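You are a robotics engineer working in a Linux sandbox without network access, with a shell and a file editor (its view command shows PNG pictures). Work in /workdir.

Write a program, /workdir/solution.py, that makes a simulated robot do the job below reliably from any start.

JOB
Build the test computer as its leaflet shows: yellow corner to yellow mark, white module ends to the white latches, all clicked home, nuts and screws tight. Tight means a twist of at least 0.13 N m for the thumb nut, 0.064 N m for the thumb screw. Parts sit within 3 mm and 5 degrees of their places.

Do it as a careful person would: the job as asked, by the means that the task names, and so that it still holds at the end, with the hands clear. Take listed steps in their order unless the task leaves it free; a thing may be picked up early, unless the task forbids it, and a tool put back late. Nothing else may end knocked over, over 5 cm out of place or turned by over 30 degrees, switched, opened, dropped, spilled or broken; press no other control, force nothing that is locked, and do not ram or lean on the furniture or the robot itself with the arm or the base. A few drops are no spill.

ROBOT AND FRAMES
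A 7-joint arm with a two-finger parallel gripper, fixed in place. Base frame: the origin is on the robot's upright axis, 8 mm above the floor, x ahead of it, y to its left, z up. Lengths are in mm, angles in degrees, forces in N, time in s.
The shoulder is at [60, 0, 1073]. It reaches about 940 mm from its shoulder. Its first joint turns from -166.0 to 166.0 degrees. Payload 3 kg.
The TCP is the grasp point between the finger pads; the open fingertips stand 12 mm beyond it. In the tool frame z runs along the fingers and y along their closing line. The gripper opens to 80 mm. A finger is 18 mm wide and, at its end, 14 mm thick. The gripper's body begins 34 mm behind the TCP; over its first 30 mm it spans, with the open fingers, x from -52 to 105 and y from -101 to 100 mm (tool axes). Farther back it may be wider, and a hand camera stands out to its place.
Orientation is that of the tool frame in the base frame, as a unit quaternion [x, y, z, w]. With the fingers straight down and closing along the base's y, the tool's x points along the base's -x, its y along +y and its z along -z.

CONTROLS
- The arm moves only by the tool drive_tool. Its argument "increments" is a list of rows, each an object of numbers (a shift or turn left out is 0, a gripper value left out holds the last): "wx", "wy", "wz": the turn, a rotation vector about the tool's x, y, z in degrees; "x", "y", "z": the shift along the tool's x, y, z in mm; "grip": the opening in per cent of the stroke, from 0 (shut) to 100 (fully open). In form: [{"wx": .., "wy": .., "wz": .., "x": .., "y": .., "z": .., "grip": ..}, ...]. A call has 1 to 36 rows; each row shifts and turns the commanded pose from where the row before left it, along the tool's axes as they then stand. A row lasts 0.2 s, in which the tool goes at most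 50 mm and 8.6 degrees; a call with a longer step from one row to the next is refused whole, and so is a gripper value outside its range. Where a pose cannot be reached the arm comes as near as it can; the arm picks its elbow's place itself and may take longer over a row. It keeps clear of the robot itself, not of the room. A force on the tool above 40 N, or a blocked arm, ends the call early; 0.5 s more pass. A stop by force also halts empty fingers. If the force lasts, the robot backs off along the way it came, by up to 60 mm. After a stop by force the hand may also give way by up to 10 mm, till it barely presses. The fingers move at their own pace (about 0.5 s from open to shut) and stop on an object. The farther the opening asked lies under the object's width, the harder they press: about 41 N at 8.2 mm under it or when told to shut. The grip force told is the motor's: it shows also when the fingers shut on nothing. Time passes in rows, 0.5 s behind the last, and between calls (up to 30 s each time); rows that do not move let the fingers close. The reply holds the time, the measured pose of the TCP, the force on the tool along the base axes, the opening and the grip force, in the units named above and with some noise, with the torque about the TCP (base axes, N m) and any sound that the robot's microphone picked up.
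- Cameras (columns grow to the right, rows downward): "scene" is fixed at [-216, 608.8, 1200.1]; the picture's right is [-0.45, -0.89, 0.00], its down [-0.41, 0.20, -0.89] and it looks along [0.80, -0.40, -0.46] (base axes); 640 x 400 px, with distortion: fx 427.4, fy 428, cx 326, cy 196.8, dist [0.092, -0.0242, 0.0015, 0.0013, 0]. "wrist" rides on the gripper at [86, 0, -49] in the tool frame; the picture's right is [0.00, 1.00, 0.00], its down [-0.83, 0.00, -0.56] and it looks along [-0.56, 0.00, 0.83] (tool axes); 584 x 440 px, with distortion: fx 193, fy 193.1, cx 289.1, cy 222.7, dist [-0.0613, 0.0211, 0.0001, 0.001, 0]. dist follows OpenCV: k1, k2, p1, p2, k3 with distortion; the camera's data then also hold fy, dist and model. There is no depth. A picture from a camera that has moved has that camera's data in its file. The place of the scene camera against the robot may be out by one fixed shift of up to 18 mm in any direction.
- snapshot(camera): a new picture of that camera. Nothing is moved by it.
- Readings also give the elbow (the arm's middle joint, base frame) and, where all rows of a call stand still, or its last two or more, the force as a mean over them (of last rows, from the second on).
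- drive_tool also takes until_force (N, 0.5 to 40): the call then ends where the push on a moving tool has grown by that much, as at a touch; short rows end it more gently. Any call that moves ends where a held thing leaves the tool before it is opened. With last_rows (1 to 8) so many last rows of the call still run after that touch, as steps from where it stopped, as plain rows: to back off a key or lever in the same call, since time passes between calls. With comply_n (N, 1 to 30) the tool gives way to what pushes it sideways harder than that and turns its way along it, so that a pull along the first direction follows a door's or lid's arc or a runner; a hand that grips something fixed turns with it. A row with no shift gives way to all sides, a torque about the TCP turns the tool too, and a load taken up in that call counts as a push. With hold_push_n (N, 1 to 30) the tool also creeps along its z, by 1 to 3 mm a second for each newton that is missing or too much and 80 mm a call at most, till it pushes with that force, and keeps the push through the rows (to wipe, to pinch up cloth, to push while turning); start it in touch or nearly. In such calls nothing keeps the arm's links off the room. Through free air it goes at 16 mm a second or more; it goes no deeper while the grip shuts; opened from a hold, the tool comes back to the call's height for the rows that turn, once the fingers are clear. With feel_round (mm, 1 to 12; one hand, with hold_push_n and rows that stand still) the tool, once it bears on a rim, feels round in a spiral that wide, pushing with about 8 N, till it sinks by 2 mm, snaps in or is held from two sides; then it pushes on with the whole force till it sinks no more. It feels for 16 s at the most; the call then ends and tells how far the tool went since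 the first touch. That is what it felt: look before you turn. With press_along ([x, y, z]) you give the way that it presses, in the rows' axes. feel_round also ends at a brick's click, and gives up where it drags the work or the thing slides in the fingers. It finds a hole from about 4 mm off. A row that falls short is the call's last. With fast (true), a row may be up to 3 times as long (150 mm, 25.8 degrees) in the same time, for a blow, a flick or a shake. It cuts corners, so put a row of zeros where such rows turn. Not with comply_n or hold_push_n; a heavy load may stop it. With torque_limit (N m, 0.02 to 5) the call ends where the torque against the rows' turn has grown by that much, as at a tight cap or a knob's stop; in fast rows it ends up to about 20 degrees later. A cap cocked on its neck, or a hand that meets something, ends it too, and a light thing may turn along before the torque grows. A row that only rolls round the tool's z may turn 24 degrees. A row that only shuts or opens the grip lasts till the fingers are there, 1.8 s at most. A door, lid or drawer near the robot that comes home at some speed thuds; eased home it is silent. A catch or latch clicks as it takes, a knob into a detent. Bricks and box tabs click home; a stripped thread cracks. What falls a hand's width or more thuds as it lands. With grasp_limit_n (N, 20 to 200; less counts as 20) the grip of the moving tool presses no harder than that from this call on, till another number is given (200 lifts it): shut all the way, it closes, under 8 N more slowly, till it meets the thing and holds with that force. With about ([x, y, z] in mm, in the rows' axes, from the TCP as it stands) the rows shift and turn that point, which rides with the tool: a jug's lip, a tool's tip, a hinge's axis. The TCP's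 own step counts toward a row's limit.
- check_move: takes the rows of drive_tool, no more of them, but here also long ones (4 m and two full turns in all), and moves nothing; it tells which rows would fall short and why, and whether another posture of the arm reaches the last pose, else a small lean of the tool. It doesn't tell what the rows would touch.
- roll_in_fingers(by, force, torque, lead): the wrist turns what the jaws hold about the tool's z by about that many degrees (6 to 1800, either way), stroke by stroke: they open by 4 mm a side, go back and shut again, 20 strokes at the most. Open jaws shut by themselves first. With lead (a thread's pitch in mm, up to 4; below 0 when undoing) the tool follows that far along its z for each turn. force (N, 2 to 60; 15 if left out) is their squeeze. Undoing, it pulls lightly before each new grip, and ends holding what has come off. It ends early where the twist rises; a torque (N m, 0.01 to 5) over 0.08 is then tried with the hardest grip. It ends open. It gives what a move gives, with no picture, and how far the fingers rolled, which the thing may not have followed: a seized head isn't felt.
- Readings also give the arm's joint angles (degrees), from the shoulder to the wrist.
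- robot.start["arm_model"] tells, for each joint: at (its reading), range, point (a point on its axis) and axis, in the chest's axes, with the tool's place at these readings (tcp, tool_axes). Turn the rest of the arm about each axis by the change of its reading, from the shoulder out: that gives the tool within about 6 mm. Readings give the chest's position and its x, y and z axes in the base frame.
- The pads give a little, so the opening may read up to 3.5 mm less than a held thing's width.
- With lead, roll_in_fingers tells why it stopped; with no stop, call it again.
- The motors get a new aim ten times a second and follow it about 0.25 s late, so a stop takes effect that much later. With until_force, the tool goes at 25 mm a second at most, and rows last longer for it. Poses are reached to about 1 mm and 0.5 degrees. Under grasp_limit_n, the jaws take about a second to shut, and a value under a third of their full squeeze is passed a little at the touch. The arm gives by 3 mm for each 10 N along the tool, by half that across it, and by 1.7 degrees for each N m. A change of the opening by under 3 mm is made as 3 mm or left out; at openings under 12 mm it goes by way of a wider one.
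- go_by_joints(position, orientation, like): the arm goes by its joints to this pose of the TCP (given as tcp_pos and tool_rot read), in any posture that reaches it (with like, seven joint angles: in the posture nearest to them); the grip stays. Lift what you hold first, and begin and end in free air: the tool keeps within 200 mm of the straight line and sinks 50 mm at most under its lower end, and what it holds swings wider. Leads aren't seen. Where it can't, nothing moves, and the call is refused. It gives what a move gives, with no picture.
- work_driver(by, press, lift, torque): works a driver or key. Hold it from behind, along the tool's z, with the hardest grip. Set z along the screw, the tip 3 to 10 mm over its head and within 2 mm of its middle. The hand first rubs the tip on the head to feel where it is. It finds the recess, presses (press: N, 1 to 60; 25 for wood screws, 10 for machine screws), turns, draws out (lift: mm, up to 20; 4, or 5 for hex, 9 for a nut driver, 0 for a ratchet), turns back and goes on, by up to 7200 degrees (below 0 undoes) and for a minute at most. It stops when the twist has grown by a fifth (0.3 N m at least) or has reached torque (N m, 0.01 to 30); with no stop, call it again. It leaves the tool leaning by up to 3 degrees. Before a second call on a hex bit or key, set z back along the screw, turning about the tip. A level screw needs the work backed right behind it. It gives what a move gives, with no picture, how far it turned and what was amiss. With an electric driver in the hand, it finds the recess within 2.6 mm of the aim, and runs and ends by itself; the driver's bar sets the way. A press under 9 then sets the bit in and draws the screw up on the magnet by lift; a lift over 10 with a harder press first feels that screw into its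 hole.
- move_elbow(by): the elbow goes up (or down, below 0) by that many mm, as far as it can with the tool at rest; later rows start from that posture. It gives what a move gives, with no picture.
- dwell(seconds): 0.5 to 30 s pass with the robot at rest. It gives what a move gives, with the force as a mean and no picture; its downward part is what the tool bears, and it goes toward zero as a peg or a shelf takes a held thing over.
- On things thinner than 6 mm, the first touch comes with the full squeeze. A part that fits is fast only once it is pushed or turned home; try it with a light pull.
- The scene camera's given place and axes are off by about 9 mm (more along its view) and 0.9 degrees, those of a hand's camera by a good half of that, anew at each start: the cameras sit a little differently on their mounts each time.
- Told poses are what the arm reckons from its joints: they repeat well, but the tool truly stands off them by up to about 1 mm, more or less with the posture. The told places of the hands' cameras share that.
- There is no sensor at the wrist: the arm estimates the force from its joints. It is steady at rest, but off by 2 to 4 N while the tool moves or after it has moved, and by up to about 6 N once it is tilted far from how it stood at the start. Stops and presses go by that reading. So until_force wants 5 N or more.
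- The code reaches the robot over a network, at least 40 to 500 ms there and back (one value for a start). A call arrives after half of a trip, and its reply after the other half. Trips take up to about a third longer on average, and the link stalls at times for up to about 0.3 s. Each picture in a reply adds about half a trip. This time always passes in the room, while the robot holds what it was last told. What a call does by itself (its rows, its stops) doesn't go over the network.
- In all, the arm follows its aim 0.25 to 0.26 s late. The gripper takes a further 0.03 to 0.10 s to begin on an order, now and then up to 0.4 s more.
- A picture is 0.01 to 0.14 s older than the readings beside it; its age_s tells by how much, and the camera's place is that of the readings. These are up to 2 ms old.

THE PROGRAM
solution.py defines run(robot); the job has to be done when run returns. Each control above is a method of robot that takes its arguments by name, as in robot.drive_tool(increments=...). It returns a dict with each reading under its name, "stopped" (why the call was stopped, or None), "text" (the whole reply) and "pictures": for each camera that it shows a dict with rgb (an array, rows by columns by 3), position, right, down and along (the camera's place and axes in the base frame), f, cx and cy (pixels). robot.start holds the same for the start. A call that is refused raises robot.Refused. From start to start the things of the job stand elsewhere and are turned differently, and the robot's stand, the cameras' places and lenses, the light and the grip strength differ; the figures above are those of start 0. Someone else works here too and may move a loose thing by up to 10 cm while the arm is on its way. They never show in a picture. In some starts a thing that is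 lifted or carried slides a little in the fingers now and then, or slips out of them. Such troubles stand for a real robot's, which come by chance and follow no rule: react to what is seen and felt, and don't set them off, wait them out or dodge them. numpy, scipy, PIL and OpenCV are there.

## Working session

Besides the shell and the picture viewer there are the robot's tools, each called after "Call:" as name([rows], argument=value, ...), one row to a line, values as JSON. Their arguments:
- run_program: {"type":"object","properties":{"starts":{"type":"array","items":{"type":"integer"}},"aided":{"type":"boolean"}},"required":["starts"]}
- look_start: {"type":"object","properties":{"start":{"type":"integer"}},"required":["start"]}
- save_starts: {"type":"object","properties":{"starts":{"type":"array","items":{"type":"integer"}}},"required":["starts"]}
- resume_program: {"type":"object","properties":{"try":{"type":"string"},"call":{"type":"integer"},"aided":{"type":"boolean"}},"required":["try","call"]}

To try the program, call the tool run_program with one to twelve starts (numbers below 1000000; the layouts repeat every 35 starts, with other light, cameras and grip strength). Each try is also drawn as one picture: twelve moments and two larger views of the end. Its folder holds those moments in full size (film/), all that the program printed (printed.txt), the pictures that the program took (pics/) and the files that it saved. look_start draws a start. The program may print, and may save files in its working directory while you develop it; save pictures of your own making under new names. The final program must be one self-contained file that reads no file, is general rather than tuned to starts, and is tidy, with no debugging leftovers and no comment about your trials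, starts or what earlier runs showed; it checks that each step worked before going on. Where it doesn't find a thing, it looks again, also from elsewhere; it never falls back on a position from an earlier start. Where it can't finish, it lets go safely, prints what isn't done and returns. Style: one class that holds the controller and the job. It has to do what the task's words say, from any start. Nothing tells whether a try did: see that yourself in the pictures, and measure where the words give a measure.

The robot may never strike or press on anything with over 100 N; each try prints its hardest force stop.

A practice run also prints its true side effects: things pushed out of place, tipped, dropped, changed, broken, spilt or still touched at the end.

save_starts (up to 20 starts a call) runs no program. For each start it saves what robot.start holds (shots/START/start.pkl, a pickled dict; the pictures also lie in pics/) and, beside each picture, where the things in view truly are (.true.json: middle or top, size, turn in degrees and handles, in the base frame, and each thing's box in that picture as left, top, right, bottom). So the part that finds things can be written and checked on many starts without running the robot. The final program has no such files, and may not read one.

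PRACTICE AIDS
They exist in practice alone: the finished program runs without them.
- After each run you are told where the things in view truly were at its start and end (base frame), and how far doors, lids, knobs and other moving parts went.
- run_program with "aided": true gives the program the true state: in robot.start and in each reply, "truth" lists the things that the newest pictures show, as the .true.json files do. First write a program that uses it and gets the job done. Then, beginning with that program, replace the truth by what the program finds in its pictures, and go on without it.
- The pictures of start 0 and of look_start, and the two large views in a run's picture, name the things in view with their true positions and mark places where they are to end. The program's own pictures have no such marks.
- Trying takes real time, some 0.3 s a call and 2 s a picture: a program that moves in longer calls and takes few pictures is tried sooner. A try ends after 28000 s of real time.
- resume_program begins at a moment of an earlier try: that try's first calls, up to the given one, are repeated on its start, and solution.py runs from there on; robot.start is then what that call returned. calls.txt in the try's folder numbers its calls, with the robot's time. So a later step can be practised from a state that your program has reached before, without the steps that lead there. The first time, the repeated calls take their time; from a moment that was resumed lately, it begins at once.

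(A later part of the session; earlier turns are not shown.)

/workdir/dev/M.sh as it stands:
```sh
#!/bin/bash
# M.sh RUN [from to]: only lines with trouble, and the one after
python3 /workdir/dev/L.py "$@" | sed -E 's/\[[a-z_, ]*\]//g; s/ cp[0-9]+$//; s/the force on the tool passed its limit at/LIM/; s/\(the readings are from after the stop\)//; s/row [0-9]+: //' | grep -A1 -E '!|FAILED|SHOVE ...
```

```bash
cd /workdir; cat src/g_hand.py
```

```text
    # ------------------------------------------------------------ handling

    def set_jaws(self, opening):
        self.drive([self.aim] * 3, opening, grasp_limit_n=200)

    def pick(self, thing, grip, views):
        """Takes a thing in a grip, after a last look from just before it."""
        self.travel(thing.frame @ grip.tool @ shift(z=-HOVER), grip.opening)
        view, screens = self.snap(), self.screens(thing)
        if unit(view.eye[:3, 3] - (thing.frame @ grip.tool)[:3, 3])[2] > 0.3:
            last = judge([view], thing.kind, thing.frame, spread(2, 2), screens, (6, 3, 2))
            say("hover", thing.kind, round(last.merit, 2), round(thing.merit, 2), np.round(step_of(inverse(thing.frame) @ last.frame)[:3], 1), err(thing))  # DEVX
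            thing.doubted = last.merit < 0.35 and not thing.doubted
            if thing.doubted:
                raise RuntimeError(f"the {thing.kind} is not where it was")
            thing.frame = judge([view] * 2 + views, thing.kind, thing.frame, leeway(thing.kind) / 4, screens, (3, 2, 1.5)).frame
        tool = thing.frame @ grip.tool
        tool = shift(z=max(0, -0.3 - self.off_bench(carry(tool, outline(hand_shape(grip.opening)))))) @ tool
        self.approach(tool)
        self.set_jaws(0)
        say("closed", self.opening, "want", round(grip.width, 1), self.reading["grip_force"], self.reading["force"])  # DEVX
        if not max(SHUT, (grip.width if grip.use == FIT else 0.55 * grip.width) - 4.5) < self.opening < grip.width + 3:
            if self.opening <= SHUT and thing.merit < 1:
                self.misses.append(carry(thing.frame, thing.shape.middle))
            self.set_jaws(grip.opening)
            raise RuntimeError(f"the {thing.kind} was not gripped")
        thing.grip, thing.width, thing.down, self.held = inverse(grip.tool), self.opening, -tool[2, :3], thing
        thing.grip[[0, 2], 3] += (inverse(self.tool) @ thing.frame @ grip.tool)[[0, 2], 3]
        thing.taken, thing.trail = thing.grip, [thing.frame]
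        self.glide(shift(z=25) @ self.aim, stride=6, rest=0, until_force=max(ENTRIES[thing.kind].push, 16))
        self.glide(shift(z=35) @ self.aim, stride=15)

    def see_in_hand(self, views, pressed=False):
        """Finds how the held thing sits in the fingers. It may have slid; a card, or what was pressed, may have swung."""
        thing, tool, ray = self.held, views[0].tool, unit(self.mount[:3, 3])
        expected = tool @ thing.taken
        frame, score = fit_shape(views, thing.shape, expected, spread(0.6, (0.3, 0.8, 0.1)), anchor=tool, reaches=(4, 2.5, 1.5))
        down = min((unit(way * (1, 0, 1) + 0.1 * Z) for way in (thing.down, -tool[2, :3])), key=lambda way: abs(way @ ray))
        slides = (0, 3, 6, -3) if abs(down @ ray) < 0.85 else (0,)
        swings = (0, -6, 6) if pressed or thing.kind in CARD_SLOTS else (0,)
        anchor = tool @ pose(axes_from(down, np.cross(Y, down)))
        loose = spread((0.6, 0.6, len(slides)), (0.3, max(*swings, 0.8), 0.1))
        guesses = [anchor @ shift(z=slide) @ turn(Y, swing) @ inverse(anchor) @ expected for slide in slides for swing in swings]
        other, better = max((fit_shape(views, thing.shape, guess, loose, anchor, (5, 3, 2, 1.5), expected=expected)
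                             for guess in guesses), key=lambda fit: fit[1])
        moved = better > (1.05 if pressed else 1.15) * (score + 0.02) and len(slides) > 1
        say("in hand", thing.kind, self.opening, moved, [(float(round(s, 2)), slid(tool, f, thing)) for f, s in ((frame, score), (other, better))], err(thing, other if moved else frame), "was", err(thing, tool @ thing.grip)[:22])  # DEVX
        thing.grip = inverse(tool) @ (other if moved else frame)
        thing.taken = thing.grip if moved else thing.taken

    def sight(self, seat, pressed=False):
        """Looks at the held thing and at what takes it; returns the seat as the camera sees it from here."""
        view, base = self.snap(), self.base_of(self.held.kind)
        self.see_in_hand([view, self.snap("scene")] if self.scene and ENTRIES[self.held.kind].half else [view], pressed)
        frame, _ = fit_shape([view], base.shape, base.frame, spread((1.0, 1.0, 0.4), (0.1, 0.1, 0.2)),
                             anchor=shift(*seat[:3, 3]), reaches=(3, 2, 1.5),
                             screens=self.screens(base) + [screen(self.held.shape, view.tool @ self.held.grip)])
        say("base", round(_, 2), np.round((inverse(seat) @ frame @ inverse(base.frame) @ seat)[:3, 3], 2))  # DEVX
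        return frame @ inverse(base.frame) @ seat

    def base_of(self, kind):
        return next(thing for thing in self.things if thing.kind == ("heat sink" if kind == "cooler fan" else "board"))

    def lead(self, *frames, stride=2.0):
        """Leads the held thing slowly through poses, in or near touch; returns the force on it."""
        tools = [frame @ inverse(self.held.grip) for frame in frames]
        return self.creep(subdivide([self.aim, *tools], stride, 1.0))

    def creep(self, tools):
        self.drive(tools + tools[-1:] * 2)
        return np.subtract(self.reading["force"], self.unloaded)

    def weigh(self):
        self.drive([self.aim] * 2)
        self.unloaded = np.array(self.reading["mean force"])

    def height_over(self, goal):
        return (self.tool @ self.held.grip - goal)[2, 3]

    def press(self, force, most):
        """Pushes straight down by so many mm at most, till the force is reached, it clicks or the robot stops.

        The hand gives way sideward, and wiggles under a firm push so that nothing stays caught on a chamfer.
        """
        load, start = np.subtract(self.reading["force"], self.unloaded), self.tool[:3, 3]
        with contextlib.suppress(RuntimeError):
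            for _ in range(16):
                gone = start - self.tool[:3, 3]
                if load[2] > (min(force, 24) if self.clicked else force) - 1 or gone[2] > most or norm(gone[:2]) > 4.5:
                    break
                goal = shift(*load[:2] / 3.5, -np.clip((force - load[2]) / 2.6, 1, 3 if load[2] < 9 else 2.2)) @ self.aim
                load = self.creep([goal @ shift(y=side) for side in ((0, 0) if load[2] < 9 else (1.5, 1.5, -1.5, -1.5, 0))])
                rep(self, "press", self.dbg)  # DEVX

    def ease_off(self):
        self.creep(subdivide([self.aim, pose(self.aim[:3, :3], self.tool[:3, 3])], 5))

    def slot_in(self, goal, entry):
        """Sets a long edge into its slot, one end first against the slot's end; tells whether it got down."""
        def slanted(along, height, rise):
            return (goal @ shift(0, along - entry.half, entry.mouth + height)
                    @ turn(X, np.degrees(rise / entry.half / 2)) @ shift(y=entry.half))

        self.lead(slanted(1.6, 2, 5), slanted(1.6, -2.6, 5))
        self.lead(slanted(-2.4, -2.6, 5), stride=1)
        rep(self, "end back", goal)  # DEVX
        self.lead(slanted(-2.4, -2.6, 0), slanted(-1.2, -4.5, 0), stride=1)
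        rep(self, "level", goal)  # DEVX
        return self.height_over(goal) < entry.mouth + 3

    def touch(self, goal, start, lowest):
        """Lowers the held part from a height over a pose till it bears on something; returns its height there."""
        now, height = self.aim @ self.held.grip, start - 4
        self.lead(shift(z=max(0, start + (goal - now)[2, 3])) @ now, *[shift(z=start) @ goal] * 2, shift(z=height) @ goal)
        while self.height_over(goal) < height + 1.5 and height > lowest - 1.5:
            height -= 1.5 if self.height_over(goal) > height + 0.6 else 2.5
            self.lead(shift(z=height) @ goal)
        rep(self, "touch", self.dbg)  # DEVX
        return self.height_over(goal)

    def peg_in(self, goal, entry):
        """Sets a part on its seat, trying round about till it sinks in; tells whether it is worth a push."""
        closing = unit((inverse(goal) @ self.aim)[:3, 1] * (1, 1, 0))
        rim, depth, heights = entry.mouth, entry.mouth - entry.stop, {}

        def probe(place):
            return self.touch(goal @ shift(*np.dot(place, [np.cross(closing, Z), closing])), rim + 3, rim - depth - 3)

        if entry.rim:
            felt = probe((0, entry.rim))
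            rim = felt if felt > rim - 4 else rim
        for _ in range(entry.tries):
            lower = [place for place, height in heights.items() if entry.sunk / 2 < rim - height <= entry.sunk]
            if len(lower) > 5:
                break
            place = min((place for place in itertools.product(range(-6, 7), range(-2, 3)) if place not in heights),
                        key=lambda place: norm((place - np.mean(lower or [(0, 0)], 0)) * (1 if lower else 0.45, 1)))
            heights[place] = height = probe(place)
            if entry.sunk < rim - height < depth + 3:
                return True
            if height > rim + 0.7:
                rim, heights = height, {place: height}
            elif entry.rim and height > rim - 0.3:
                rim = (rim + height) / 2
        if entry.push > 10:
            probe(min(heights, key=heights.get))
        return entry.push > 10

    def insert(self, seat):
        """Brings the held part to its seat and pushes it home; tells whether it clicked, if it should."""
        entry = ENTRIES[self.held.kind]
        ahead = shift(0, -3 * bool(entry.half), entry.mouth + 7)
        self.held.trail.append(seat @ shift(z=entry.stop))
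        self.travel(seat @ shift(0, ahead[1, 3], entry.high) @ inverse(self.held.grip))
        for attempt, (x, y) in enumerate(((0, 0), (0, -1), (0.8, 0.8), (-0.8, 0), (0, 2))[:5 if entry.half else 3]):
            self.settle(self.sight(seat, attempt > 0) @ ahead @ inverse(self.held.grip), stride=10, until_force=12)
            self.weigh()
            checkpoint(self, "over " + self.held.kind)  # DEVX
            goal, self.clicked = self.sight(seat), False
            self.dbg = goal  # DEVX
            if self.slot_in(goal @ shift(x, y), entry) if entry.half else self.peg_in(goal, entry):
                self.press(entry.push, entry.mouth + 2)
                self.ease_off()
                rep(self, "eased", goal)  # DEVX
                if self.clicked or entry.push < 10:
                    return True
                if attempt and self.height_over(goal) < 2.5 and norm((self.tool @ self.held.grip - goal)[:2, 3]) < 3:
                    return False
            self.lead(goal @ ahead @ shift(y=-ahead[1, 3], z=4), stride=3)
        raise RuntimeError(f"the {self.held.kind} did not go home")

    def tamp(self, thing, seat):
        """Presses a part that slides in the fingers home with their tips."""
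        tools = [seat @ shift(z=thing.shape.high[0, 2] + TIP + 9) @ turn(Z, yaw) @ DOWNWARD @ shift(y=5) for yaw in (90, 270)]
        tool = next(filter(self.posture, tools), tools[0])
        self.travel(shift(z=HOVER) @ tool, 0)
        self.approach(tool)
        self.weigh()
        self.press(36, 11)
        self.ease_off()
        self.glide(shift(z=HOVER) @ tool, stride=10)
        if not self.clicked:
            raise RuntimeError(f"the {thing.kind} did not click")

    def put_down(self, goal):
        """Lays the held thing down; to the bench's edge it comes from over the bench."""
        tool = shift(z=40) @ goal @ inverse(self.held.grip)
        inland = shift(*self.edge[:3, 1] * max(0, 80 - (inverse(self.edge) @ goal)[1, 3])) @ tool
        self.travel(inland if self.reachable(inland) and self.free(inland, self.opening) > 12 else tool)
        self.see_in_hand([self.snap()])
        self.glide(*(shift(z=height) @ goal @ inverse(self.held.grip) for height in (30, 8)), stride=10, until_force=12)
        self.dbg = goal  # DEVX
        self.touch(goal, 7, -2)
        self.ease_off()

    def release(self, opening):
        """Lets go, opening the jaws no wider than there is room for, and draws back."""
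        if self.clearance(self.aim, opening, 2.0) < min(1.5, self.clearance(self.aim, self.opening, 2.0) - 0.5):
            opening = self.opening + SLACK + 0.6
        thing, self.held = self.held, None
        thing.frame, thing.askew, thing.trail = self.tool @ thing.grip, True, []
        self.set_jaws(opening)
        self.glide(self.aim @ shift(z=-HOVER), stride=10)

    def shove(self, move):
        """Pushes a thing along with a fingertip, or draws it along under a light press."""
        say("SHOVE", move.thing.kind, move.pressing, round(move.cost), np.round(move.push @ self.board[:3, :2]), round(move.opening), fmt(inverse(self.board) @ move.tool))  # DEVX
        self.setbacks.append(move.tool)
        move.thing.mishaps = 0
        self.travel(move.tool @ shift(z=-HOVER), move.opening)
        self.approach(move.tool @ shift(z=-4 * move.pressing))
        move.thing.frame, move.thing.trail = shift(*0.8 * move.push) @ move.thing.frame, [move.thing.frame]
        if move.pressing:
            for push in ([np.zeros(3)] * 9, np.linspace(0, move.push, 16)):
                self.drive([shift(*each) @ self.aim for each in push], hold_push_n=6, press_along=(-self.aim[2, :3]).tolist())
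                self.lose_aim()
        else:
            self.glide(shift(*move.push) @ move.tool, stride=5, until_force=12)
        self.glide(shift(*-2 * unit(move.push)) @ self.aim @ shift(z=-HOVER), stride=8)

    def screw_down(self, thing):
        """Runs a nut or screw down between the fingers, or tightens one that is down.

        The twist that the wrist tells is rough, so tightening ends with strokes that go on till the fingers slip.
        """
        thread = THREADS[thing.kind]
        over = self.board @ shift(*thing.place) @ shift(z=thread.height)
        tools = [over @ turn(Z, yaw + 28) @ DOWNWARD for yaw in (90, 270)]
        tool = next((each for each in tools if self.posture(each) and self.posture(each @ turn(Z, 60))), tools[0])
        self.travel(tool @ shift(z=-HOVER), thread.opening)
        self.approach(tool)
        checkpoint(self, "round " + thing.kind)  # DEVX

        def roll(stroke, squeeze, twist):
            self.glide(tool, opening=thread.opening, rest=0)
            reply = self.note(self.robot.roll_in_fingers(by=stroke, force=squeeze, lead=0.8, torque=twist))
            self.lose_aim()
            if reply["stopped"] or reply.get("strokes") != 1 or squeeze > 15: rep(self, "rolled %s" % twist, over)  # DEVX
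            return "torque asked for" in str(reply["stopped"])

        if thing.fitted:
            tight = any(roll(56, thread.squeeze, thread.tight) for _ in range(36))
            for _ in range(2):
                roll(56, thread.squeeze, 1.0)
            thing.tight = tight
        else:
            any(roll(thread.stroke, 15, thread.snug) for _ in range(thread.run // thread.stroke))
        self.glide(self.aim @ shift(z=-HOVER), stride=10)

    def recover(self):
        """Frees the hand after a mishap: what it still holds is laid on the open bench."""
        thing = self.held
        if thing:
            thing.frame, thing.askew, thing.width = self.tool @ thing.grip, True, 0.0
        if thing and self.opening > SHUT:
            self.glide(shift(z=40) @ self.aim, stride=8)
            self.lay_down(thing)
        elif thing:
            self.held = None
            thing.trail.append(thing.frame)
            while (carry(thing.frame, outline(thing.shape))[:, 2].min() > self.bench + 10
                   and self.room(thing.shape, thing.frame, 5.0, [thing]) > 4):
                thing.frame = shift(z=-4) @ thing.frame
        if self.clearance(self.aim, self.opening) < 15:
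            self.glide(self.aim @ shift(z=-HOVER), stride=10)

    def lay_down(self, thing):
        """Lowers a thing onto the open bench by feel, however it hangs in the fingers."""
        for place in self.open_places(thing, 8):
            tool = turn(Z, heading(place - self.shoulder) - heading(self.aim[:3, 3] - self.shoulder)) @ self.aim
            tool[:3, 3] = place
            tool = shift(z=self.bench + 1 - self.lowest(tool, 80)) @ tool
            if self.reachable(tool) and self.room(hand_shape(80), tool, 10.0) > 5:
                break
        self.travel(shift(z=CRUISE) @ tool)
        with contextlib.suppress(RuntimeError):
            self.glide(tool, stride=5, until_force=6)
        self.release(min(self.opening + 20, 80))
        thing.trail = [thing.frame]
```

```bash
cd /workdir; cat src/e_arm.py; cat src/d_finding.py
```

```text
class Builder:
    """The controller of the arm and its camera, and the job that they do."""

    def __init__(self, robot):
        self.robot = robot
        model = robot.start["arm_model"]
        self.shoulder = np.add(robot.start["chest position"], model["point"][0])
        self.limits = np.array(model["range"])
        self.clicked = False
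        self.note(robot.start)
        self.lose_aim()
        self.mount = inverse(self.tool) @ make_view(robot.start["pictures"]["wrist"]).told
        self.mount_error = np.eye(4)
        self.gains = None
        self.covers = {}
        self.scene = None
        self.views = []
        self.board = None
        self.bench = self.tool[2, 3] - 300
        self.edge = None
        self.things = []
        self.held = None
        self.unloaded = np.zeros(3)
        self.setbacks = []
        self.misses = []
        self.todo = [list(step) for step in STEPS]

    # ------------------------------------------------------------ moving

    def note(self, reply):
        self.reading = reply
        self.tool = pose(Rotation.from_quat(reply["tool_rot"]).as_matrix(), reply["tcp_pos"])
        self.opening = reply["opening"]
        for sound in re.findall("snap|click|pop", str(reply.get("heard"))):
            self.clicked = sound != "pop"
        return reply

    def lose_aim(self):
        self.aim, self.aim_doubt = self.tool, np.diag(spread(1.0, 0.5) ** 2)

    def rows_for(self, poses, opening=None):
        """The rows that lead through the poses, and the commanded pose at their end; the jaws open late."""
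        aim, rows = self.aim, []
        for goal in poses:
            step = step_of(inverse(aim) @ goal)
            step = np.round(np.r_[step[:3], np.degrees(step[3:])], 1)
            aim = aim @ nudge(np.r_[step[:3], np.radians(step[3:])])
            rows.append(dict(zip(("x", "y", "z", "wx", "wy", "wz"), step.tolist())))
            if opening is not None and (opening < self.opening or len(rows) >= len(poses) // 2):
                rows[-1]["grip"] = float(np.clip(opening / 0.8, 0, 100))
        return rows, aim

    def drive(self, poses, opening=None, **options):
        """Sends one row for each pose and keeps track of the commanded pose."""
        for first in range(0, len(poses), 36):
            rows, aim = self.rows_for(poses[first:first + 36], opening)
            carried = adjoint(inverse(aim) @ self.aim)
            self.note(self.robot.drive_tool(increments=rows, **options))
            self.aim, self.aim_doubt = aim, carried @ self.aim_doubt @ carried.T
            if self.reading["stopped"]:
                self.lose_aim()
                raise RuntimeError(self.reading["stopped"])
            if self.held and self.opening < 0.4 * self.held.width:
                raise RuntimeError(f"the {self.held.kind} slipped")

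    def glide(self, *goals, stride=45, opening=None, rest=1, **options):
        """Moves in straight lines through free air; the pose reached tells more about the commanded one."""
        self.drive(subdivide([self.aim, *goals], stride) + [goals[-1]] * rest, opening, **options)
        distance, angle = apart(self.aim, self.tool)
        if distance > 12 or angle > 3:
            self.lose_aim()
            raise RuntimeError("the arm fell short")
        doubt = self.aim_doubt + np.diag(spread(0.05, 0.01) ** 2)
        gain = doubt @ np.linalg.inv(doubt + np.diag(spread(0.32, 0.2) ** 2))
        self.aim = self.aim @ nudge(gain @ step_of(inverse(self.aim) @ self.tool))
        self.aim_doubt = doubt - gain @ doubt
        if apart(self.aim, self.tool)[0] > 1.2:
            self.lose_aim()

    def settle(self, goal, **options):
        """Moves to a pose nearby, as exactly as the arm can."""
        for _ in range(3):
            self.glide(goal, **options)
            distance, angle = apart(goal, self.tool)
            if distance < 0.8 and angle < 0.5:
                return

    def approach(self, goal):
        """Goes the last stretch to a pose among things, ever more slowly, and stops at a touch."""
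        distance = apart(self.aim, goal)[0]
        near = between(goal, self.aim, min(1.0, 9 / max(distance, 1.0)))
        self.glide(near, *subdivide([near, goal], 2), stride=6, until_force=10)
        if apart(goal, self.tool)[0] > 0.8:
            self.settle(goal, until_force=10)

    def posture(self, tool, bearable=60):
        """A comfortable posture for a tool pose, or None."""
        found = postures(tool, self.shoulder, self.limits)
        strain = (np.abs(found.swivel) + 6 * np.maximum(12 - found.slack, 0)
                  + np.maximum(np.abs(found.joints[:, 3:5]) - (155, 75), 0) @ (6, 1.5))
        if len(strain) == 0 or strain.min() > bearable:
            return None
        best = np.argmin(strain)
        upright = turn(unit(found.wrist[best] - self.shoulder), -np.clip(found.swivel[best], -15, 15))
        return Record(joints=found.joints[best], wrist=found.wrist[best], bulge=found.bulge[best], strain=strain[best],
                      elbow=self.shoulder + carry(upright, found.elbow[best] - self.shoulder))

    def room(self, shape, frame, limit, ignore=()):
        """How far a shape is from the things on the bench, up to a limit."""
        for thing in self.things:
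            if thing.frame is not None and thing is not self.held and not any(thing is each for each in ignore):
                limit = gap(shape, frame, thing.shape, thing.frame, limit)
        return limit

    def lowest(self, tool, opening):
        return carry(tool, outline(hand_shape(opening)))[:, 2].min()

    def off_bench(self, points):
        """How far the nearest of some points is from the bench, above it or in front of its edge."""
        distances = points[:, 2] - self.bench
        if self.edge is not None:
            distances = np.maximum(distances, (self.edge[:3, 3] - points) @ self.edge[:3, 1])
        return distances.min()

    def clearance(self, tool, opening, limit=20.0, ignore=()):
        """How far the hand is from the bench and what is on it, up to a limit."""
        hand = hand_shape(opening)
        return self.room(hand, tool, min(limit, self.off_bench(carry(tool, outline(hand)))), ignore)

    def reachable(self, tool, daring=0.0):
        """Whether the arm can take a tool pose with its wrist and elbow clear of the room."""
        found = self.posture(tool, 60 + 2 * daring)
        if found is None:
            return False
        joints = np.array([found.wrist, found.elbow, (found.wrist + found.elbow) / 2, found.wrist + found.bulge])
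        return min(self.off_bench(joints[:3]) - 90, self.off_bench(joints) - 60) > -daring and all(
            self.room(SHAPES["joint"], shift(*joint), 1.0) > -daring for joint in joints)

    def cruising(self, tool, lift=0.0):
        """A pose, raised till the hand and what it holds are above all that stands on the bench."""
        low = self.lowest(tool, self.opening)
        if self.held:
            low = min(low, carry(tool @ self.held.grip, outline(self.held.shape))[:, 2].min())
        return shift(z=max(0, self.bench + CRUISE + lift - low)) @ tool

    def route(self, goal, backs, cuts, lift, bulge):
        """A way to a pose: back along the tool, up, round the shoulder with a bulge, down and in, with corners cut."""
        start, end = self.aim @ shift(z=-backs[0]), goal @ shift(z=-backs[1])
        first = to_polar(self.shoulder, start, self.reading["joint angles"])
        last = to_polar(self.shoulder, end, self.posture(goal).joints)
        shares = np.linspace(cuts[0], 1 - cuts[1], 41)[:, None]
        values = first + shares * (last - first) + np.minimum(1, 3 * np.sin(np.pi * shares)) * bulge
        cruise = [self.cruising(from_polar(self.shoulder, each), lift) for each in values]
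        path, kept = subdivide([self.aim, start, *cruise, end, goal], 7, 1.3), [self.aim]
        for tool, following in zip(path, path[1:]):
            if max(np.divide(apart(kept[-1], following), (44, 7.7))) > 1:
                kept.append(tool)
        return kept[1:] + [goal]

    def ways(self, goal):
        """Ways to a pose, ever more roundabout."""
        distance, angle = apart(self.aim, goal)
        if distance < 110 and angle < 40:
            yield subdivide([self.aim, goal], 25)
        chance = np.random.default_rng(len(self.setbacks))
        for scale in np.minimum(1, np.sqrt(np.arange(90) / 20)):
            backs, cuts = np.maximum(chance.uniform((-60, -0.2), (120, 0.2), (2, 2)).T, 0) * scale
            yield self.route(goal, backs, cuts, chance.uniform(0, 100) * scale, chance.normal(size=6) * (10, 70, 0, 18, 18, 20) * scale)

    def free(self, tool, opening, limit=18.0):
        room = self.clearance(tool, opening, limit)
        return self.room(self.held.shape, tool @ self.held.grip, room) if self.held else room

    def raise_elbow(self):
        """Turning the tool lets the elbow sag; this puts it back up."""
        found = self.posture(self.aim)
        if found is None or found.elbow[2] - self.reading["elbow"][2] > 15:
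            with contextlib.suppress(self.robot.Refused):
                self.note(self.robot.move_elbow(by=300))

    def follow(self, path, opening):
        """Follows a path as far as the arm can, leg by leg; tells whether it got to the end."""
        while path:
            short = self.robot.check_move(increments=self.rows_for(path[:34])[0]).get("would fall short")
            count = int(re.search(r"\d+", short).group()) - 3 if short else 34
            if short: say("SHORT", len(path), short[:150])  # DEVX
            if count < 3:
                return False
            leg, path = path[:count], path[count:]
            self.glide(*leg, opening=None if path and (opening or 0) > self.opening else opening, rest=2)
            self.raise_elbow()
        return True

    def find_way(self, goal, opening, tries=100):
        """Tries one free way to a pose after another, with less and less room to spare."""
        for count, path in enumerate(self.ways(goal)):
            narrow = self.opening if opening is None else min(opening, self.opening)
            ends = min(self.free(self.aim, narrow), self.free(goal, narrow))
            needed = min(ends - 0.3, ends * (0.6 - count / 200))
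            if (all(self.reachable(tool, 8 + count / 6) for tool in path[:-1])
                    and all(self.free(tool, narrow) > needed for tool in subdivide([self.aim, *path], 23))):
                if count > 3: say("WAY", count)  # DEVX
                arrived, tries = self.follow(path, opening), tries - 1
                if arrived or not tries:
                    return arrived
        return False

    def travel(self, goal, opening=None):
        """Goes to a pose anywhere over the bench, if need be by way of a fresh posture."""
        if self.posture(goal) is None or not (
                self.find_way(goal, opening, 6) or (self.go_home() and self.find_way(goal, opening, 20))):
            raise RuntimeError("a pose is out of reach")
        if apart(goal, self.tool)[0] > 1.5:
            self.glide(goal)

    def home(self):
        """A pose high over the bench."""
        bearing = np.clip(heading(self.aim[:3, 3] - self.shoulder), -20, 70)
        return from_polar(self.shoulder, (bearing, 480, self.shoulder[2], 0, 0, -45))

    def swing_up(self):
        """Raises the whole arm about the shoulder, which works even with the wrist at its stops; tells if it could."""
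        arm, pivot = unit(self.aim[:3, 3] - self.shoulder), shift(*self.shoulder)
        path = [pivot @ turn(unit(np.cross(arm, Z)), angle) @ inverse(pivot) @ self.aim
                for angle in np.linspace(0, max(0, 6 - np.degrees(np.arcsin(arm[2]))), 24)]
        needed = min(self.free(self.aim, self.opening) - 0.5, 8)
        return all(self.free(tool, self.opening) > needed for tool in path) and self.follow(path, None)

    def go_home(self):
        """Rises clear of everything and takes a comfortable posture at home; tells whether it could."""
        say("GO HOME")  # DEVX
        home = self.home()
        if not (self.find_way(home, None, 5) or self.swing_up() or self.find_way(home, None)):
            return False
        with contextlib.suppress(self.robot.Refused):
            self.note(self.robot.go_by_joints(position=home[:3, 3].tolist(), like=self.posture(home).joints.tolist(),
                                              orientation=Rotation.from_matrix(home[:3, :3]).as_quat().tolist()))
            self.lose_aim()
        return True
# ---------------------------------------------------------------- finding things

def joined(members):
    """One shape from kinds and their offsets."""
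    return make_shape([Record(**{**vars(solid), "low": solid.low + offset, "high": solid.high + offset})
                       for kind, offset in members for solid in SHAPES[kind].solids], 3)


GROUPS = {"modules in their tray": [("module tray", (0, 0, 0))] + [("memory module", (x, 0, 6)) for x in (-39, -13, 13, 39)],
          "processor on its stand": [("processor stand", (0, 0, 0)), ("processor", (0, 0, 13))],
          "stick in its stand": [("stick stand", (0, 0, 0)), ("boot stick", (0, 0, 5))]}
SHAPES.update({name: joined(members) for name, members in GROUPS.items()})


def resting(kind, *tilts):
    """The poses in which a thing with these tilts touches a level at zero, under its middle."""
    frames = [tilt @ shift(*-SHAPES[kind].middle) for tilt in tilts or [np.eye(4)]]
    return [shift(z=-carry(frame, outline(SHAPES[kind]))[:, 2].min()) @ frame for frame in frames]


def traits(kind, paint, radius, usual, *tilts):
    """How a thing is found: as a spot of a paint and radius, in a resting pose, with about the usual merit."""
    return kind, Record(paint=paint, radius=radius, usual=usual, rests=resting(kind, *tilts))


UPRIGHT, ON_HEAD, FLAT = np.eye(4), turn(X, 180), (turn(Y, 90), turn(Y, -90))
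CARD_TILTS = (UPRIGHT, *FLAT, turn(Y, 55), turn(Y, -55))
TRAITS = dict([
    traits("modules in their tray", "blue", 35, 0.1),
    traits("stick in its stand", "orange", 6, 0.18), traits("cooler fan", "copper", 14, 0.3),
    traits("screw stand", "pink", 14, 0.45), traits("card rack", "pink", 35, 0.25),
    traits("graphics card", "red", 20, 0.16, *CARD_TILTS), traits("sound card", "yellow", 20, 0.19, *CARD_TILTS),
    traits("network card", "green", 18, 0.11, *CARD_TILTS), traits("processor on its stand", "any", 16, 0.08),
    traits("heat sink", "fins", 22, 0.13), traits("thumb nut", "yellow", 6, 0.18, FLAT[0], UPRIGHT, ON_HEAD),
    traits("thumb screw", "nickel", 6, 0.17, FLAT[0], ON_HEAD), traits("processor", "any", 16, 0.1),
    traits("memory module", "blue", 16, 0.11, UPRIGHT, *FLAT),
    traits("boot stick", "orange", 7, 0.18, turn(X, 90), turn(Y, 90), ON_HEAD)])
STOCK = ["modules in their tray", "stick in its stand", "cooler fan", "screw stand", "graphics card", "card rack",
         "sound card", "network card", "processor on its stand", "heat sink"] + 2 * ["thumb nut"] + 3 * ["thumb screw"]
NESTED = [{"card rack", kind} for kind in CARD_SLOTS] + [
    {"module tray", "memory module"}, {"stick stand", "boot stick"}, {"screw stand", "thumb screw"}]
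GREYS = ["nickel", "white", "metal", "fins", "any"]
LOOKALIKES = {"nickel": GREYS, "fins": GREYS + ["black"], "any": GREYS + list(HUES)[1:], "copper": ["orange"], "orange": ["copper"]}
LEVEL = (1e-3, 1e-3)


def sharpness(view, points):
    """How well a view shows these places on the bench: best from near and from straight above."""
    toward = view.eye[:3, 3] - points
    return (toward[..., 2] / norm(toward)) ** 3 * (200 / norm(toward)) ** 2


def best_views(views, kind, place, screens):
    count = 5 if kind in CARD_SLOTS else 3
    ring = place + np.array([Z / 2, X, -X, Y, -Y]) * (TRAITS[kind].radius + 6)
    worth = [sharpness(view, place) * np.mean(in_sight(view, ring, screens)) ** 2 for view in views]
    return [views[k] for k in np.argsort(worth)[::-1][:count] if worth[k] > 0.08 * max(worth)]


def votes_for(views, kind, grid, screens):
    """How much the views show a thing's paint, and none of the screens, round the places of a level grid (3 mm wide)."""
    trait, points = TRAITS[kind], grid.reshape(-1, 3)
    weights, values = np.zeros((2, len(views), len(points)), np.float32)
    for view, weight, value in zip(views, weights, values):
        sharp = sharpness(view, points)
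        index = np.flatnonzero(sharp > 0.03)
        pixels = project(view, points[index])
        weight[index] = sharp[index] ** (0.3 if kind in CARD_SLOTS else 1) * (free_range(view, pixels) > 500)
        value[index] = showing(colours(view, pixels), trait.paint)
    hot = np.sum(weights * values, 0) > 0.1 * np.sum(weights, 0)
    for view, weight in zip(views, weights):
        index = np.flatnonzero(hot & (weight > 0))
        weight[index] *= in_sight(view, points[index], screens, 3.0, 0.5)
    votes = (hot * np.sum(weights * values, 0) / (np.sum(weights, 0) + 0.08)).reshape(grid.shape[:2])
    votes, around = (cv2.GaussianBlur(votes, (0, 0), trait.radius / share) for share in (4.5, 1.5))
    return votes - around * (trait.paint in ("nickel", "any"))


def spots(views, kind, grid, heights, screens):
    """Places at these heights over a grid at which a thing seems to be, the likeliest first; mere rims count less."""
    levels = np.array([votes_for(views, kind, grid + height * Z, screens) for height in heights])
    votes, points = levels.max(0), grid + np.array(heights)[levels.argmax(0), None] * Z
    peaks = (votes == ndimage.maximum_filter(votes, 2 * (TRAITS[kind].radius // 3) + 5)) & (votes > 0.08)
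    if TRAITS[kind].paint == "nickel":
        votes = votes * np.sqrt(np.abs(cv2.cornerMinEigenVal(np.maximum(votes, 0), 9)))
    return points[peaks][np.argsort(-votes[peaks])]


def surroundings(views, shape, frame, paint, screens):
    """The share of a band round a shape's outline that shows a paint; on other things it counts half."""
    values = []
    for view in views:
        middle = carry(frame, shape.middle)
        facing = pose(axes_from(middle - view.eye[:3, 3], view.eye[:3, 0]), middle)
        points = carry(frame, outline(shape))
        ways = carry(facing, [(np.cos(angle), np.sin(angle), 0) for angle in np.arange(24) * np.pi / 12]) - middle
        corners = points[np.argmax(points @ ways.T, axis=0)] + 9 * ways
        band = np.vstack([corners + share * (np.roll(corners, 1, axis=0) - corners) for share in (0, 0.25, 0.5, 0.75)])
        band = band[free_range(view, project(view, band)) > 500]
        bare = in_sight(view, band, screens, 3.0, -90.0)
        values.append(showing(colours(view, project(view, band)), paint) * np.where(bare, 1, 0.5))
    return np.sum(np.concatenate(values)) / (sum(map(len, values)) + 10)


def telling_views(views, shape, frame, screens):
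    """The views that show most of a shape, the best first."""
    worth = []
    for view in views:
        toward = view.eye[:3, 3] - carry(frame, shape.middle)
        worth.append(exposed(view, shape, frame[None], screens)[1].sum() * toward[2] / norm(toward) ** 3)
    return [views[k] for k in np.argsort(worth)[::-1] if worth[k] > 0.12 * max(max(worth), 1e-9)]


def judge(views, kind, frame, doubt, screens, reaches=(5, 3, 2, 1.5)):
    """Fits a thing from a guessed pose; a merit of about 1 tells that its edges and paints then agree."""
    shape, trait = SHAPES[kind], TRAITS[kind]
    views = telling_views(views, shape, frame, screens)[:7]
    if not views:
        return Record(frame=frame, merit=0.0)
    frame, score = fit_shape(views[:4], shape, frame, doubt, reaches=reaches, screens=screens)
    share = agreement(views, shape, frame[None], screens)[1][0]
    spill = surroundings(views[:3], shape, frame, trait.paint, screens)
    seen, whole = (sum(exposed(view, shape, frame[None], each)[1].sum() for view in views[:3]) for each in (screens, ()))
    score *= min(1.0, 3 * seen / (whole + 1e-9))
    return Record(frame=frame, merit=score * ((0.5 + share / 2) * (1 - spill)) ** 2 / trait.usual)


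def leeway(kind, askew=False):
    """How far a thing may be from a guessed pose, be it askew or at rest on a level."""
    size = SHAPES[kind].size.max()
    if kind in CARD_SLOTS and not askew:
        return spread((8, 8, 3), (6, 6, 8))
    return spread(min(size / 10, 7), 8) if askew else spread((size / 14, size / 14, 0.4), (*LEVEL, 8))


def twins(kind, frame, askew=False):
    """Poses in which a thing looks much the same."""
    shape, flips = SHAPES[kind], []
    if askew or kind in (*CARD_SLOTS, "memory module", "boot stick"):
        flips += [turn(axis, 180) for axis in (X, Y, Z)]
    if askew and shape.size[1] > 125:
        flips += [shift(y=side) for side in (-24, -12, 12, 24)]
    if "processor" in kind:
        flips += [turn(Z, angle) for angle in (90, 180, 270)]
    elif kind in ("heat sink", "cooler fan"):
        flips += [turn(Z, 90)] + [shift(*5 * way) for way in (X, -X, Y, -Y)]
    elif kind == "modules in their tray":
        flips += [turn(Z, 180)]
    middle = shape.middle if shape.round[0] else (shape.low[0] + shape.high[0]) / 2
    return [frame @ shift(*middle) @ flip @ shift(*-middle) for flip in flips]


def best_fit(views, kind, found, screens, askew):
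    """The best pose for a thing, from roughly found ones and the twins of the best of them."""
    doubt = leeway(kind, askew)
    best = max((judge(views, kind, each.frame, doubt, screens) for each in found), key=lambda each: each.merit)
    frames = [best.frame] + twins(kind, best.frame, askew) if best.merit > 0.15 else []
    return max([best] + [judge(views, kind, frame, doubt, screens, (8, 5, 3, 2, 1.5)) for frame in frames],
               key=lambda each: each.merit)


def find_resting(views, kind, place, level, screens):
    """The best pose for a thing that rests on a level near a place."""
    small, span, doubt = SHAPES[kind].size.max() < 30, TRAITS[kind].radius // 17, leeway(kind)
    offsets = list(itertools.product(np.arange(-span, span + 1) * 21, repeat=2))
    found, chosen = [], best_views(views, kind, place, screens)
    for rest in TRAITS[kind].rests:
        turned = [turn(Z, yaw) @ rest for yaw in range(0, 360, 15)]
        guesses = [shift(place[0] + x, place[1] + y, level + 5 * (doubt[2] > 1)) @ each
                   for each in turned for x, y in offsets]
        found += search_shape(chosen, SHAPES[kind], guesses, doubt, keep=(1 if abs(rest[2, 2]) > 0.9 else 9) if small else 3)
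    return best_fit(views, kind, sorted(found, key=lambda each: -each.share)[:11 if small else 5], screens, False)


def find_tumbled(views, masked, kind, place, screens):
    """The best pose for a thing that lies anyhow about a place; the masked views leave out what looks like it."""
    shape, chance, count = SHAPES[kind], np.random.default_rng(0), 8000
    guesses = np.tile(np.eye(4), (count, 1, 1))
    guesses[:, :3, :3] = Rotation.from_quat(chance.normal(size=(count, 4))).as_matrix()
    within = shape.middle + chance.uniform(-0.3, 0.3, (count, 3)) * shape.size
    guesses[:, :3, 3] = place + chance.normal(size=(count, 3)) * (2, 2, 5) - np.einsum("kij,kj->ki", guesses[:, :3, :3], within)
    found = search_shape(best_views(masked, kind, place, screens), shape, guesses, 1.3 * leeway(kind, True), 12, 14)
    return best_fit(views, kind, found, screens, True)
```

```bash
cd /workdir; ls; ls runs 2>/dev/null | tail -15; cat dev/d.py; cat dev/T.sh; cat dev/sh2.py
```

```text
bak
dev
pics
runs
shots
solution.py
src
start0
v
050_start249
051_start197
051_start223
052_start197
052_start223
053_start246
053_start248
053_start250
053_start251
053_start253
053_start254
053_start255
053_start256
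053_start257
053_start258
import sys,glob,time; sys.path[:0]=['/workdir/dev']
from u import sheet,zoom,pickle
from built import *
np.set_printoptions(suppress=True,precision=2,linewidth=190)
def fmt(F):
    return '%s ypr %s'%(np.round(F[:3,3],1),np.round(Rotation.from_matrix(F[:3,:3]).as_euler('ZYX',degrees=True),1))
def shots(run):
    f=open(f'/workdir/runs/{run}/shots.pkl','rb'); out=[]
    try:
        while 1: out.append(pickle.load(f))
    except EOFError: return out
def cps(run): return sorted(int(x.split('_')[-1][:-4]) for x in glob.glob(f'/workdir/runs/{run}/cp_*.pkl'))
def builder(run,n=None):
    b=Builder.__new__(Builder); c=cps(run); n=c[-1] if n is None else max([k for k in c if k<=n] or c[:1])
    vars(b).update(pickle.load(open(f'/workdir/runs/{run}/cp_{n}.pkl','rb')))
    if b.gains.max()>5e-4: b.gains=np.float32(b.gains/200)
    b.covers={}; b.views=[]; b.setbacks=getattr(b,'setbacks',[])
    b.misses=getattr(b,'misses',[])
    for t in b.things: t.trail=getattr(t,'trail',[]); t.push=getattr(t,'push',np.zeros(3)); t.shape=SHAPES.get(t.kind,t.shape); t.fitted=getattr(t,'fitted',t.kind=='board')
    if np.isscalar(getattr(b,'edge',0)): b.edge=b.board@FRONT_EDGE
    return b
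def view(b,s):
    p=dict(s['pic']); p['rgb']=cv2.imdecode(p['rgb'],1); b.opening=s['opening']; h=b.held; b.held=None
    v=b.prepare(p,s['cam']=='wrist'); b.held=h; v.n=s['n']; v.truth=s['truth']; v.held=s['held']; return v
def rgb(v): return np.clip(v.image[...,:3]*v.gains*255,0,255).astype(np.uint8)
def ortho(v,F,xr,yr,res,img=None):
    xs=np.arange(xr[0],xr[1],res); ys=np.arange(yr[1],yr[0],-res)
    P=carry(F,np.stack(list(np.meshgrid(xs,ys))+[np.zeros((len(ys),len(xs)))],-1)); px=project(v,P).astype(np.float32)
    w=cv2.remap(cv2.erode(np.float32(free_range(v,all_pixels(v,1))>500),np.ones((7,7)),borderValue=0),px,None,1)*unit(v.eye[:3,3]-P)[...,2]
    return cv2.remap(rgb(v) if img is None else img,px,None,cv2.INTER_LINEAR),w
def mosaic(vs,F,xr=(-620,700),yr=(-290,400),res=1.5):
    o=[ortho(v,F,xr,yr,res) for v in vs]; k=np.argmax([w for _,w in o],0)
    return np.take_along_axis(np.array([i for i,_ in o]),k[None,...,None],0)[0].copy()
def draw(v,shape,F,size=300,pad=14,screens=(),marks=True):
    px=project(v,carry(F,outline(shape))); lo=np.maximum(px.min(0)-pad,-20); hi=np.minimum(px.max(0)+pad,(604,460))
    if (hi<=lo).any(): return np.zeros((10,10,3),np.uint8)
    c=(lo+hi)/2; w=max(hi-lo); lo=c-w/2; scale=size/w
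    im=zoom(rgb(v),*c,w,w,scale); e=visible_edges(v,shape,F,screens)
    for p,n,cr in zip(e.pixels,e.normal,e.crease):
        q=(p-lo)*scale; t=np.array([n[1],-n[0]])*1.0
        if marks: cv2.line(im,tuple(np.int32((q-t)*16)),tuple(np.int32((q+t)*16)),(0,255,255) if cr else (255,0,255),1,cv2.LINE_AA,4)
    return im
SURVEYS=['010_start0','009_start1','009_start2']+['010_start%d'%k for k in range(3,14)]+['011_start%d'%k for k in (15,22)]+['027_start%d'%k for k in (14,16,17,18,19,20,24,26,27,28,30,32)]
def truths(vs):
    T={}
    for v in vs:
        for t in v.truth or []: T[t['name'],tuple(np.round(np.array(t['centre'])/6))]=t
    out=[]
    for t in T.values():
        if not any(o['name']==t['name'] and norm(np.subtract(o['centre'],t['centre']))<9 for o in out): out.append(t)
    return out
#!/bin/bash
# T.sh RUNNO: printed text, troubles and thread endings of a batch
for d in /workdir/runs/$1_*; do r=$(basename $d); echo "== $r: $(head -3 $d/printed.txt) $(grep -c -i crack $d/log.txt) cracks; $(grep -E '^# .*rolled (0.16|0.12|1.0) ' $d/log.txt | awk '{printf "%s", ($5=="1.0"?"f":(/torque asked/?"S":"."))}')"; W=${W:-200} bash /workdir/dev/M.sh $r; grep -E "DEAD|GO HOME|AFRESH" $d/log.txt | cut -c1-160; done
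from d import *
f=float(sys.argv[1]); ims=[];L=[]
for a in sys.argv[2:]:
    r,ns=a.split(':'); b=builder(r,0); S=shots(r)
    for n in map(int,ns.split(',')):
        s=min(S,key=lambda s:abs(s['n']-n)); L.append(r[9:]+':%d'%s['n'])
        ims.append(cv2.resize(rgb(view(b,s))[:330,70:-70],None,fx=f,fy=f,interpolation=cv2.INTER_AREA if f<1 else cv2.INTER_CUBIC))
sheet(ims,min(len(ims),int(3.2/f)),labels=L)
```

```bash
cd /workdir/runs/053_start250; ls | head -30; grep -n "" log.txt | awk -F: '{print}' | grep -E "^[0-9]+:# ?(13[2-9][0-9]) " | cut -c1-260 | head -70
```

```text
calls.txt
cp_1000.pkl
cp_1024.pkl
cp_1050.pkl
cp_1074.pkl
cp_109.pkl
cp_1104.pkl
cp_1127.pkl
cp_1151.pkl
cp_1180.pkl
cp_1209.pkl
cp_1232.pkl
cp_1256.pkl
cp_1284.pkl
cp_1306.pkl
cp_1318.pkl
cp_1335.pkl
cp_1363.pkl
cp_138.pkl
cp_1387.pkl
cp_1424.pkl
cp_1490.pkl
cp_1513.pkl
cp_1550.pkl
cp_160.pkl
cp_1612.pkl
cp_1627.pkl
cp_1641.pkl
cp_1664.pkl
cp_1689.pkl
1725:# 1320 t=2850 rolled 0.085 [ 0.3  0.4 -2.2] ypr [-62.4  -0.7 179.8] F [0.33, -0.54, -1.85] T [-0.03, -0.1, 0.02] op 22.1 {'fingers rolled': 900.0, 'strokes': 7}
1728:# 1322 t=2914 rolled 0.085 [-0.3  0.5 -1.7] ypr [ -62.8    0.6 -179.5] F [2.71, -1.53, 0.3] T [-0.06, 0.23, 0.05] op 22.1 {'fingers rolled': 900.0, 'strokes': 7}
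1731:# 1324 t=2950 rolled 0.085 [-0.2  0.3 -1.3] ypr [-46.9   0.4 179.9] F [1.57, -1.22, -1.34] T [0.05, 0.15, 0.05] op 21.8 {'stopped': 'the twist at the wrist rose to the torque asked for', 'fingers rolled': 344.0, 'strokes': 5}
1742:# 1334 t=2962 INSPECT thumb screw 1.06 [ 0.1 -0.1 -0.9] ypr [-0.   0.1 -0.4] 
1744:# 1335 t=2964 CHECKPOINT move done
1754:# 1344 t=2977 close thumb screw 2.09 [-259.4 -151.5  -15.1] ypr [ 176.8   90.  -143.1]
1755:# 1344 t=2977 PLAN thumb screw move 204 [-8.3  0.  17.1] ypr [180. -76.   0.] -> [-197.4  -30.5  -14.7] ypr [177.   90.    1.5]
1759:# 1347 t=2984 hover thumb screw 1.33 2.09 [ 0.5 -0.3 -0.3] 
1762:# 1349 t=2990 closed 12.9 want 13.8 29.5 [0.6, 0.4, -0.6]
1766:# 1352 t=2994 in hand thumb screw 12.9 False [(0.33, '-0.5 -0.6 -0.1d'), (0.41, '0.5 -1.8 -0.0d')]  was 
1770:# 1355 t=3001 in hand thumb screw 12.7 False [(0.39, '0.0 0.0 0.0d'), (0.41, '0.8 -0.7 0.0d')]  was 
1775:# 1359 t=3010 touch [ 0.   0.2 -0.3] ypr [0.2 0.1 0.1] F [-1.92, -2.0, 5.31] T [0.07, -0.02, -0.04] op 12.7 {}
1780:# 1363 t=3016 CHECKPOINT move done
1790:# 1372 t=3033 close thumb screw 1.45 [-198.1  -31.6  -14.6] ypr [177.   90.   -0.6]
1791:# 1372 t=3033 level 1.45 [0.  0.1]
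1792:# 1372 t=3033 PLAN thumb screw fit 94 [-9.3  0.  21.3] ypr [180.  46. 180.] -> [-98.  135.   64.7] ypr [-140.    0.    0.]
1797:# 1376 t=3042 hover thumb screw 2.03 1.45 [ 1.5  0.7 -1. ] 
1800:# 1378 t=3048 closed 12.7 want 13.5 29.0 [1.7, 0.4, 1.5]
1804:# 1381 t=3052 in hand thumb screw 12.7 False [(0.34, '0.1 0.2 0.1d'), (0.35, '0.1 0.2 0.1d')]  was 
1808:# 1384 t=3057 in hand thumb screw 12.7 False [(0.42, '0.1 0.2 -0.0d'), (0.42, '0.2 0.3 -0.1d')]  was 
1809:# 1384 t=3057 base 0.07 [-0.18 -0.11  0.1 ]
1813:# 1387 t=3063 CHECKPOINT over thumb screw
1815:# 1388 t=3063 in hand thumb screw 12.7 False [(0.38, '0.1 0.0 0.0d'), (0.39, '0.2 0.1 -0.1d')]  was 
1816:# 1388 t=3063 base 0.12 [-0.02 -0.48  0.42]
1819:# 1390 t=3069 touch [-0.4  6.2  6.2] ypr [-0.3 -0.2  0.1] F [-1.09, -0.95, 3.09] T [0.18, 0.16, -0.33] op 12.7 {}
1822:# 1392 t=3074 touch [-0.1  0.   6. ] ypr [-0.3 -0.2  0.1] F [-2.67, -1.2, 3.97] T [0.04, -0.03, -0.37] op 12.7 {}
1825:# 1394 t=3078 touch [-1.5  0.1  6. ] ypr [-0.3 -0.2  0.1] F [-1.24, -0.6, 6.53] T [0.01, -0.18, -0.22] op 12.7 {}
1828:# 1396 t=3083 touch [ 0.9 -0.2  5.9] ypr [-0.3 -0.2  0.1] F [-3.36, -1.43, 5.41] T [0.12, -0.16, -0.4] op 12.7 {}
1831:# 1398 t=3087 touch [-2.4 -0.1  6. ] ypr [-0.3 -0.2  0.1] F [-1.0, -1.01, 5.66] T [0.01, 0.06, -0.13] op 12.7 {}
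```

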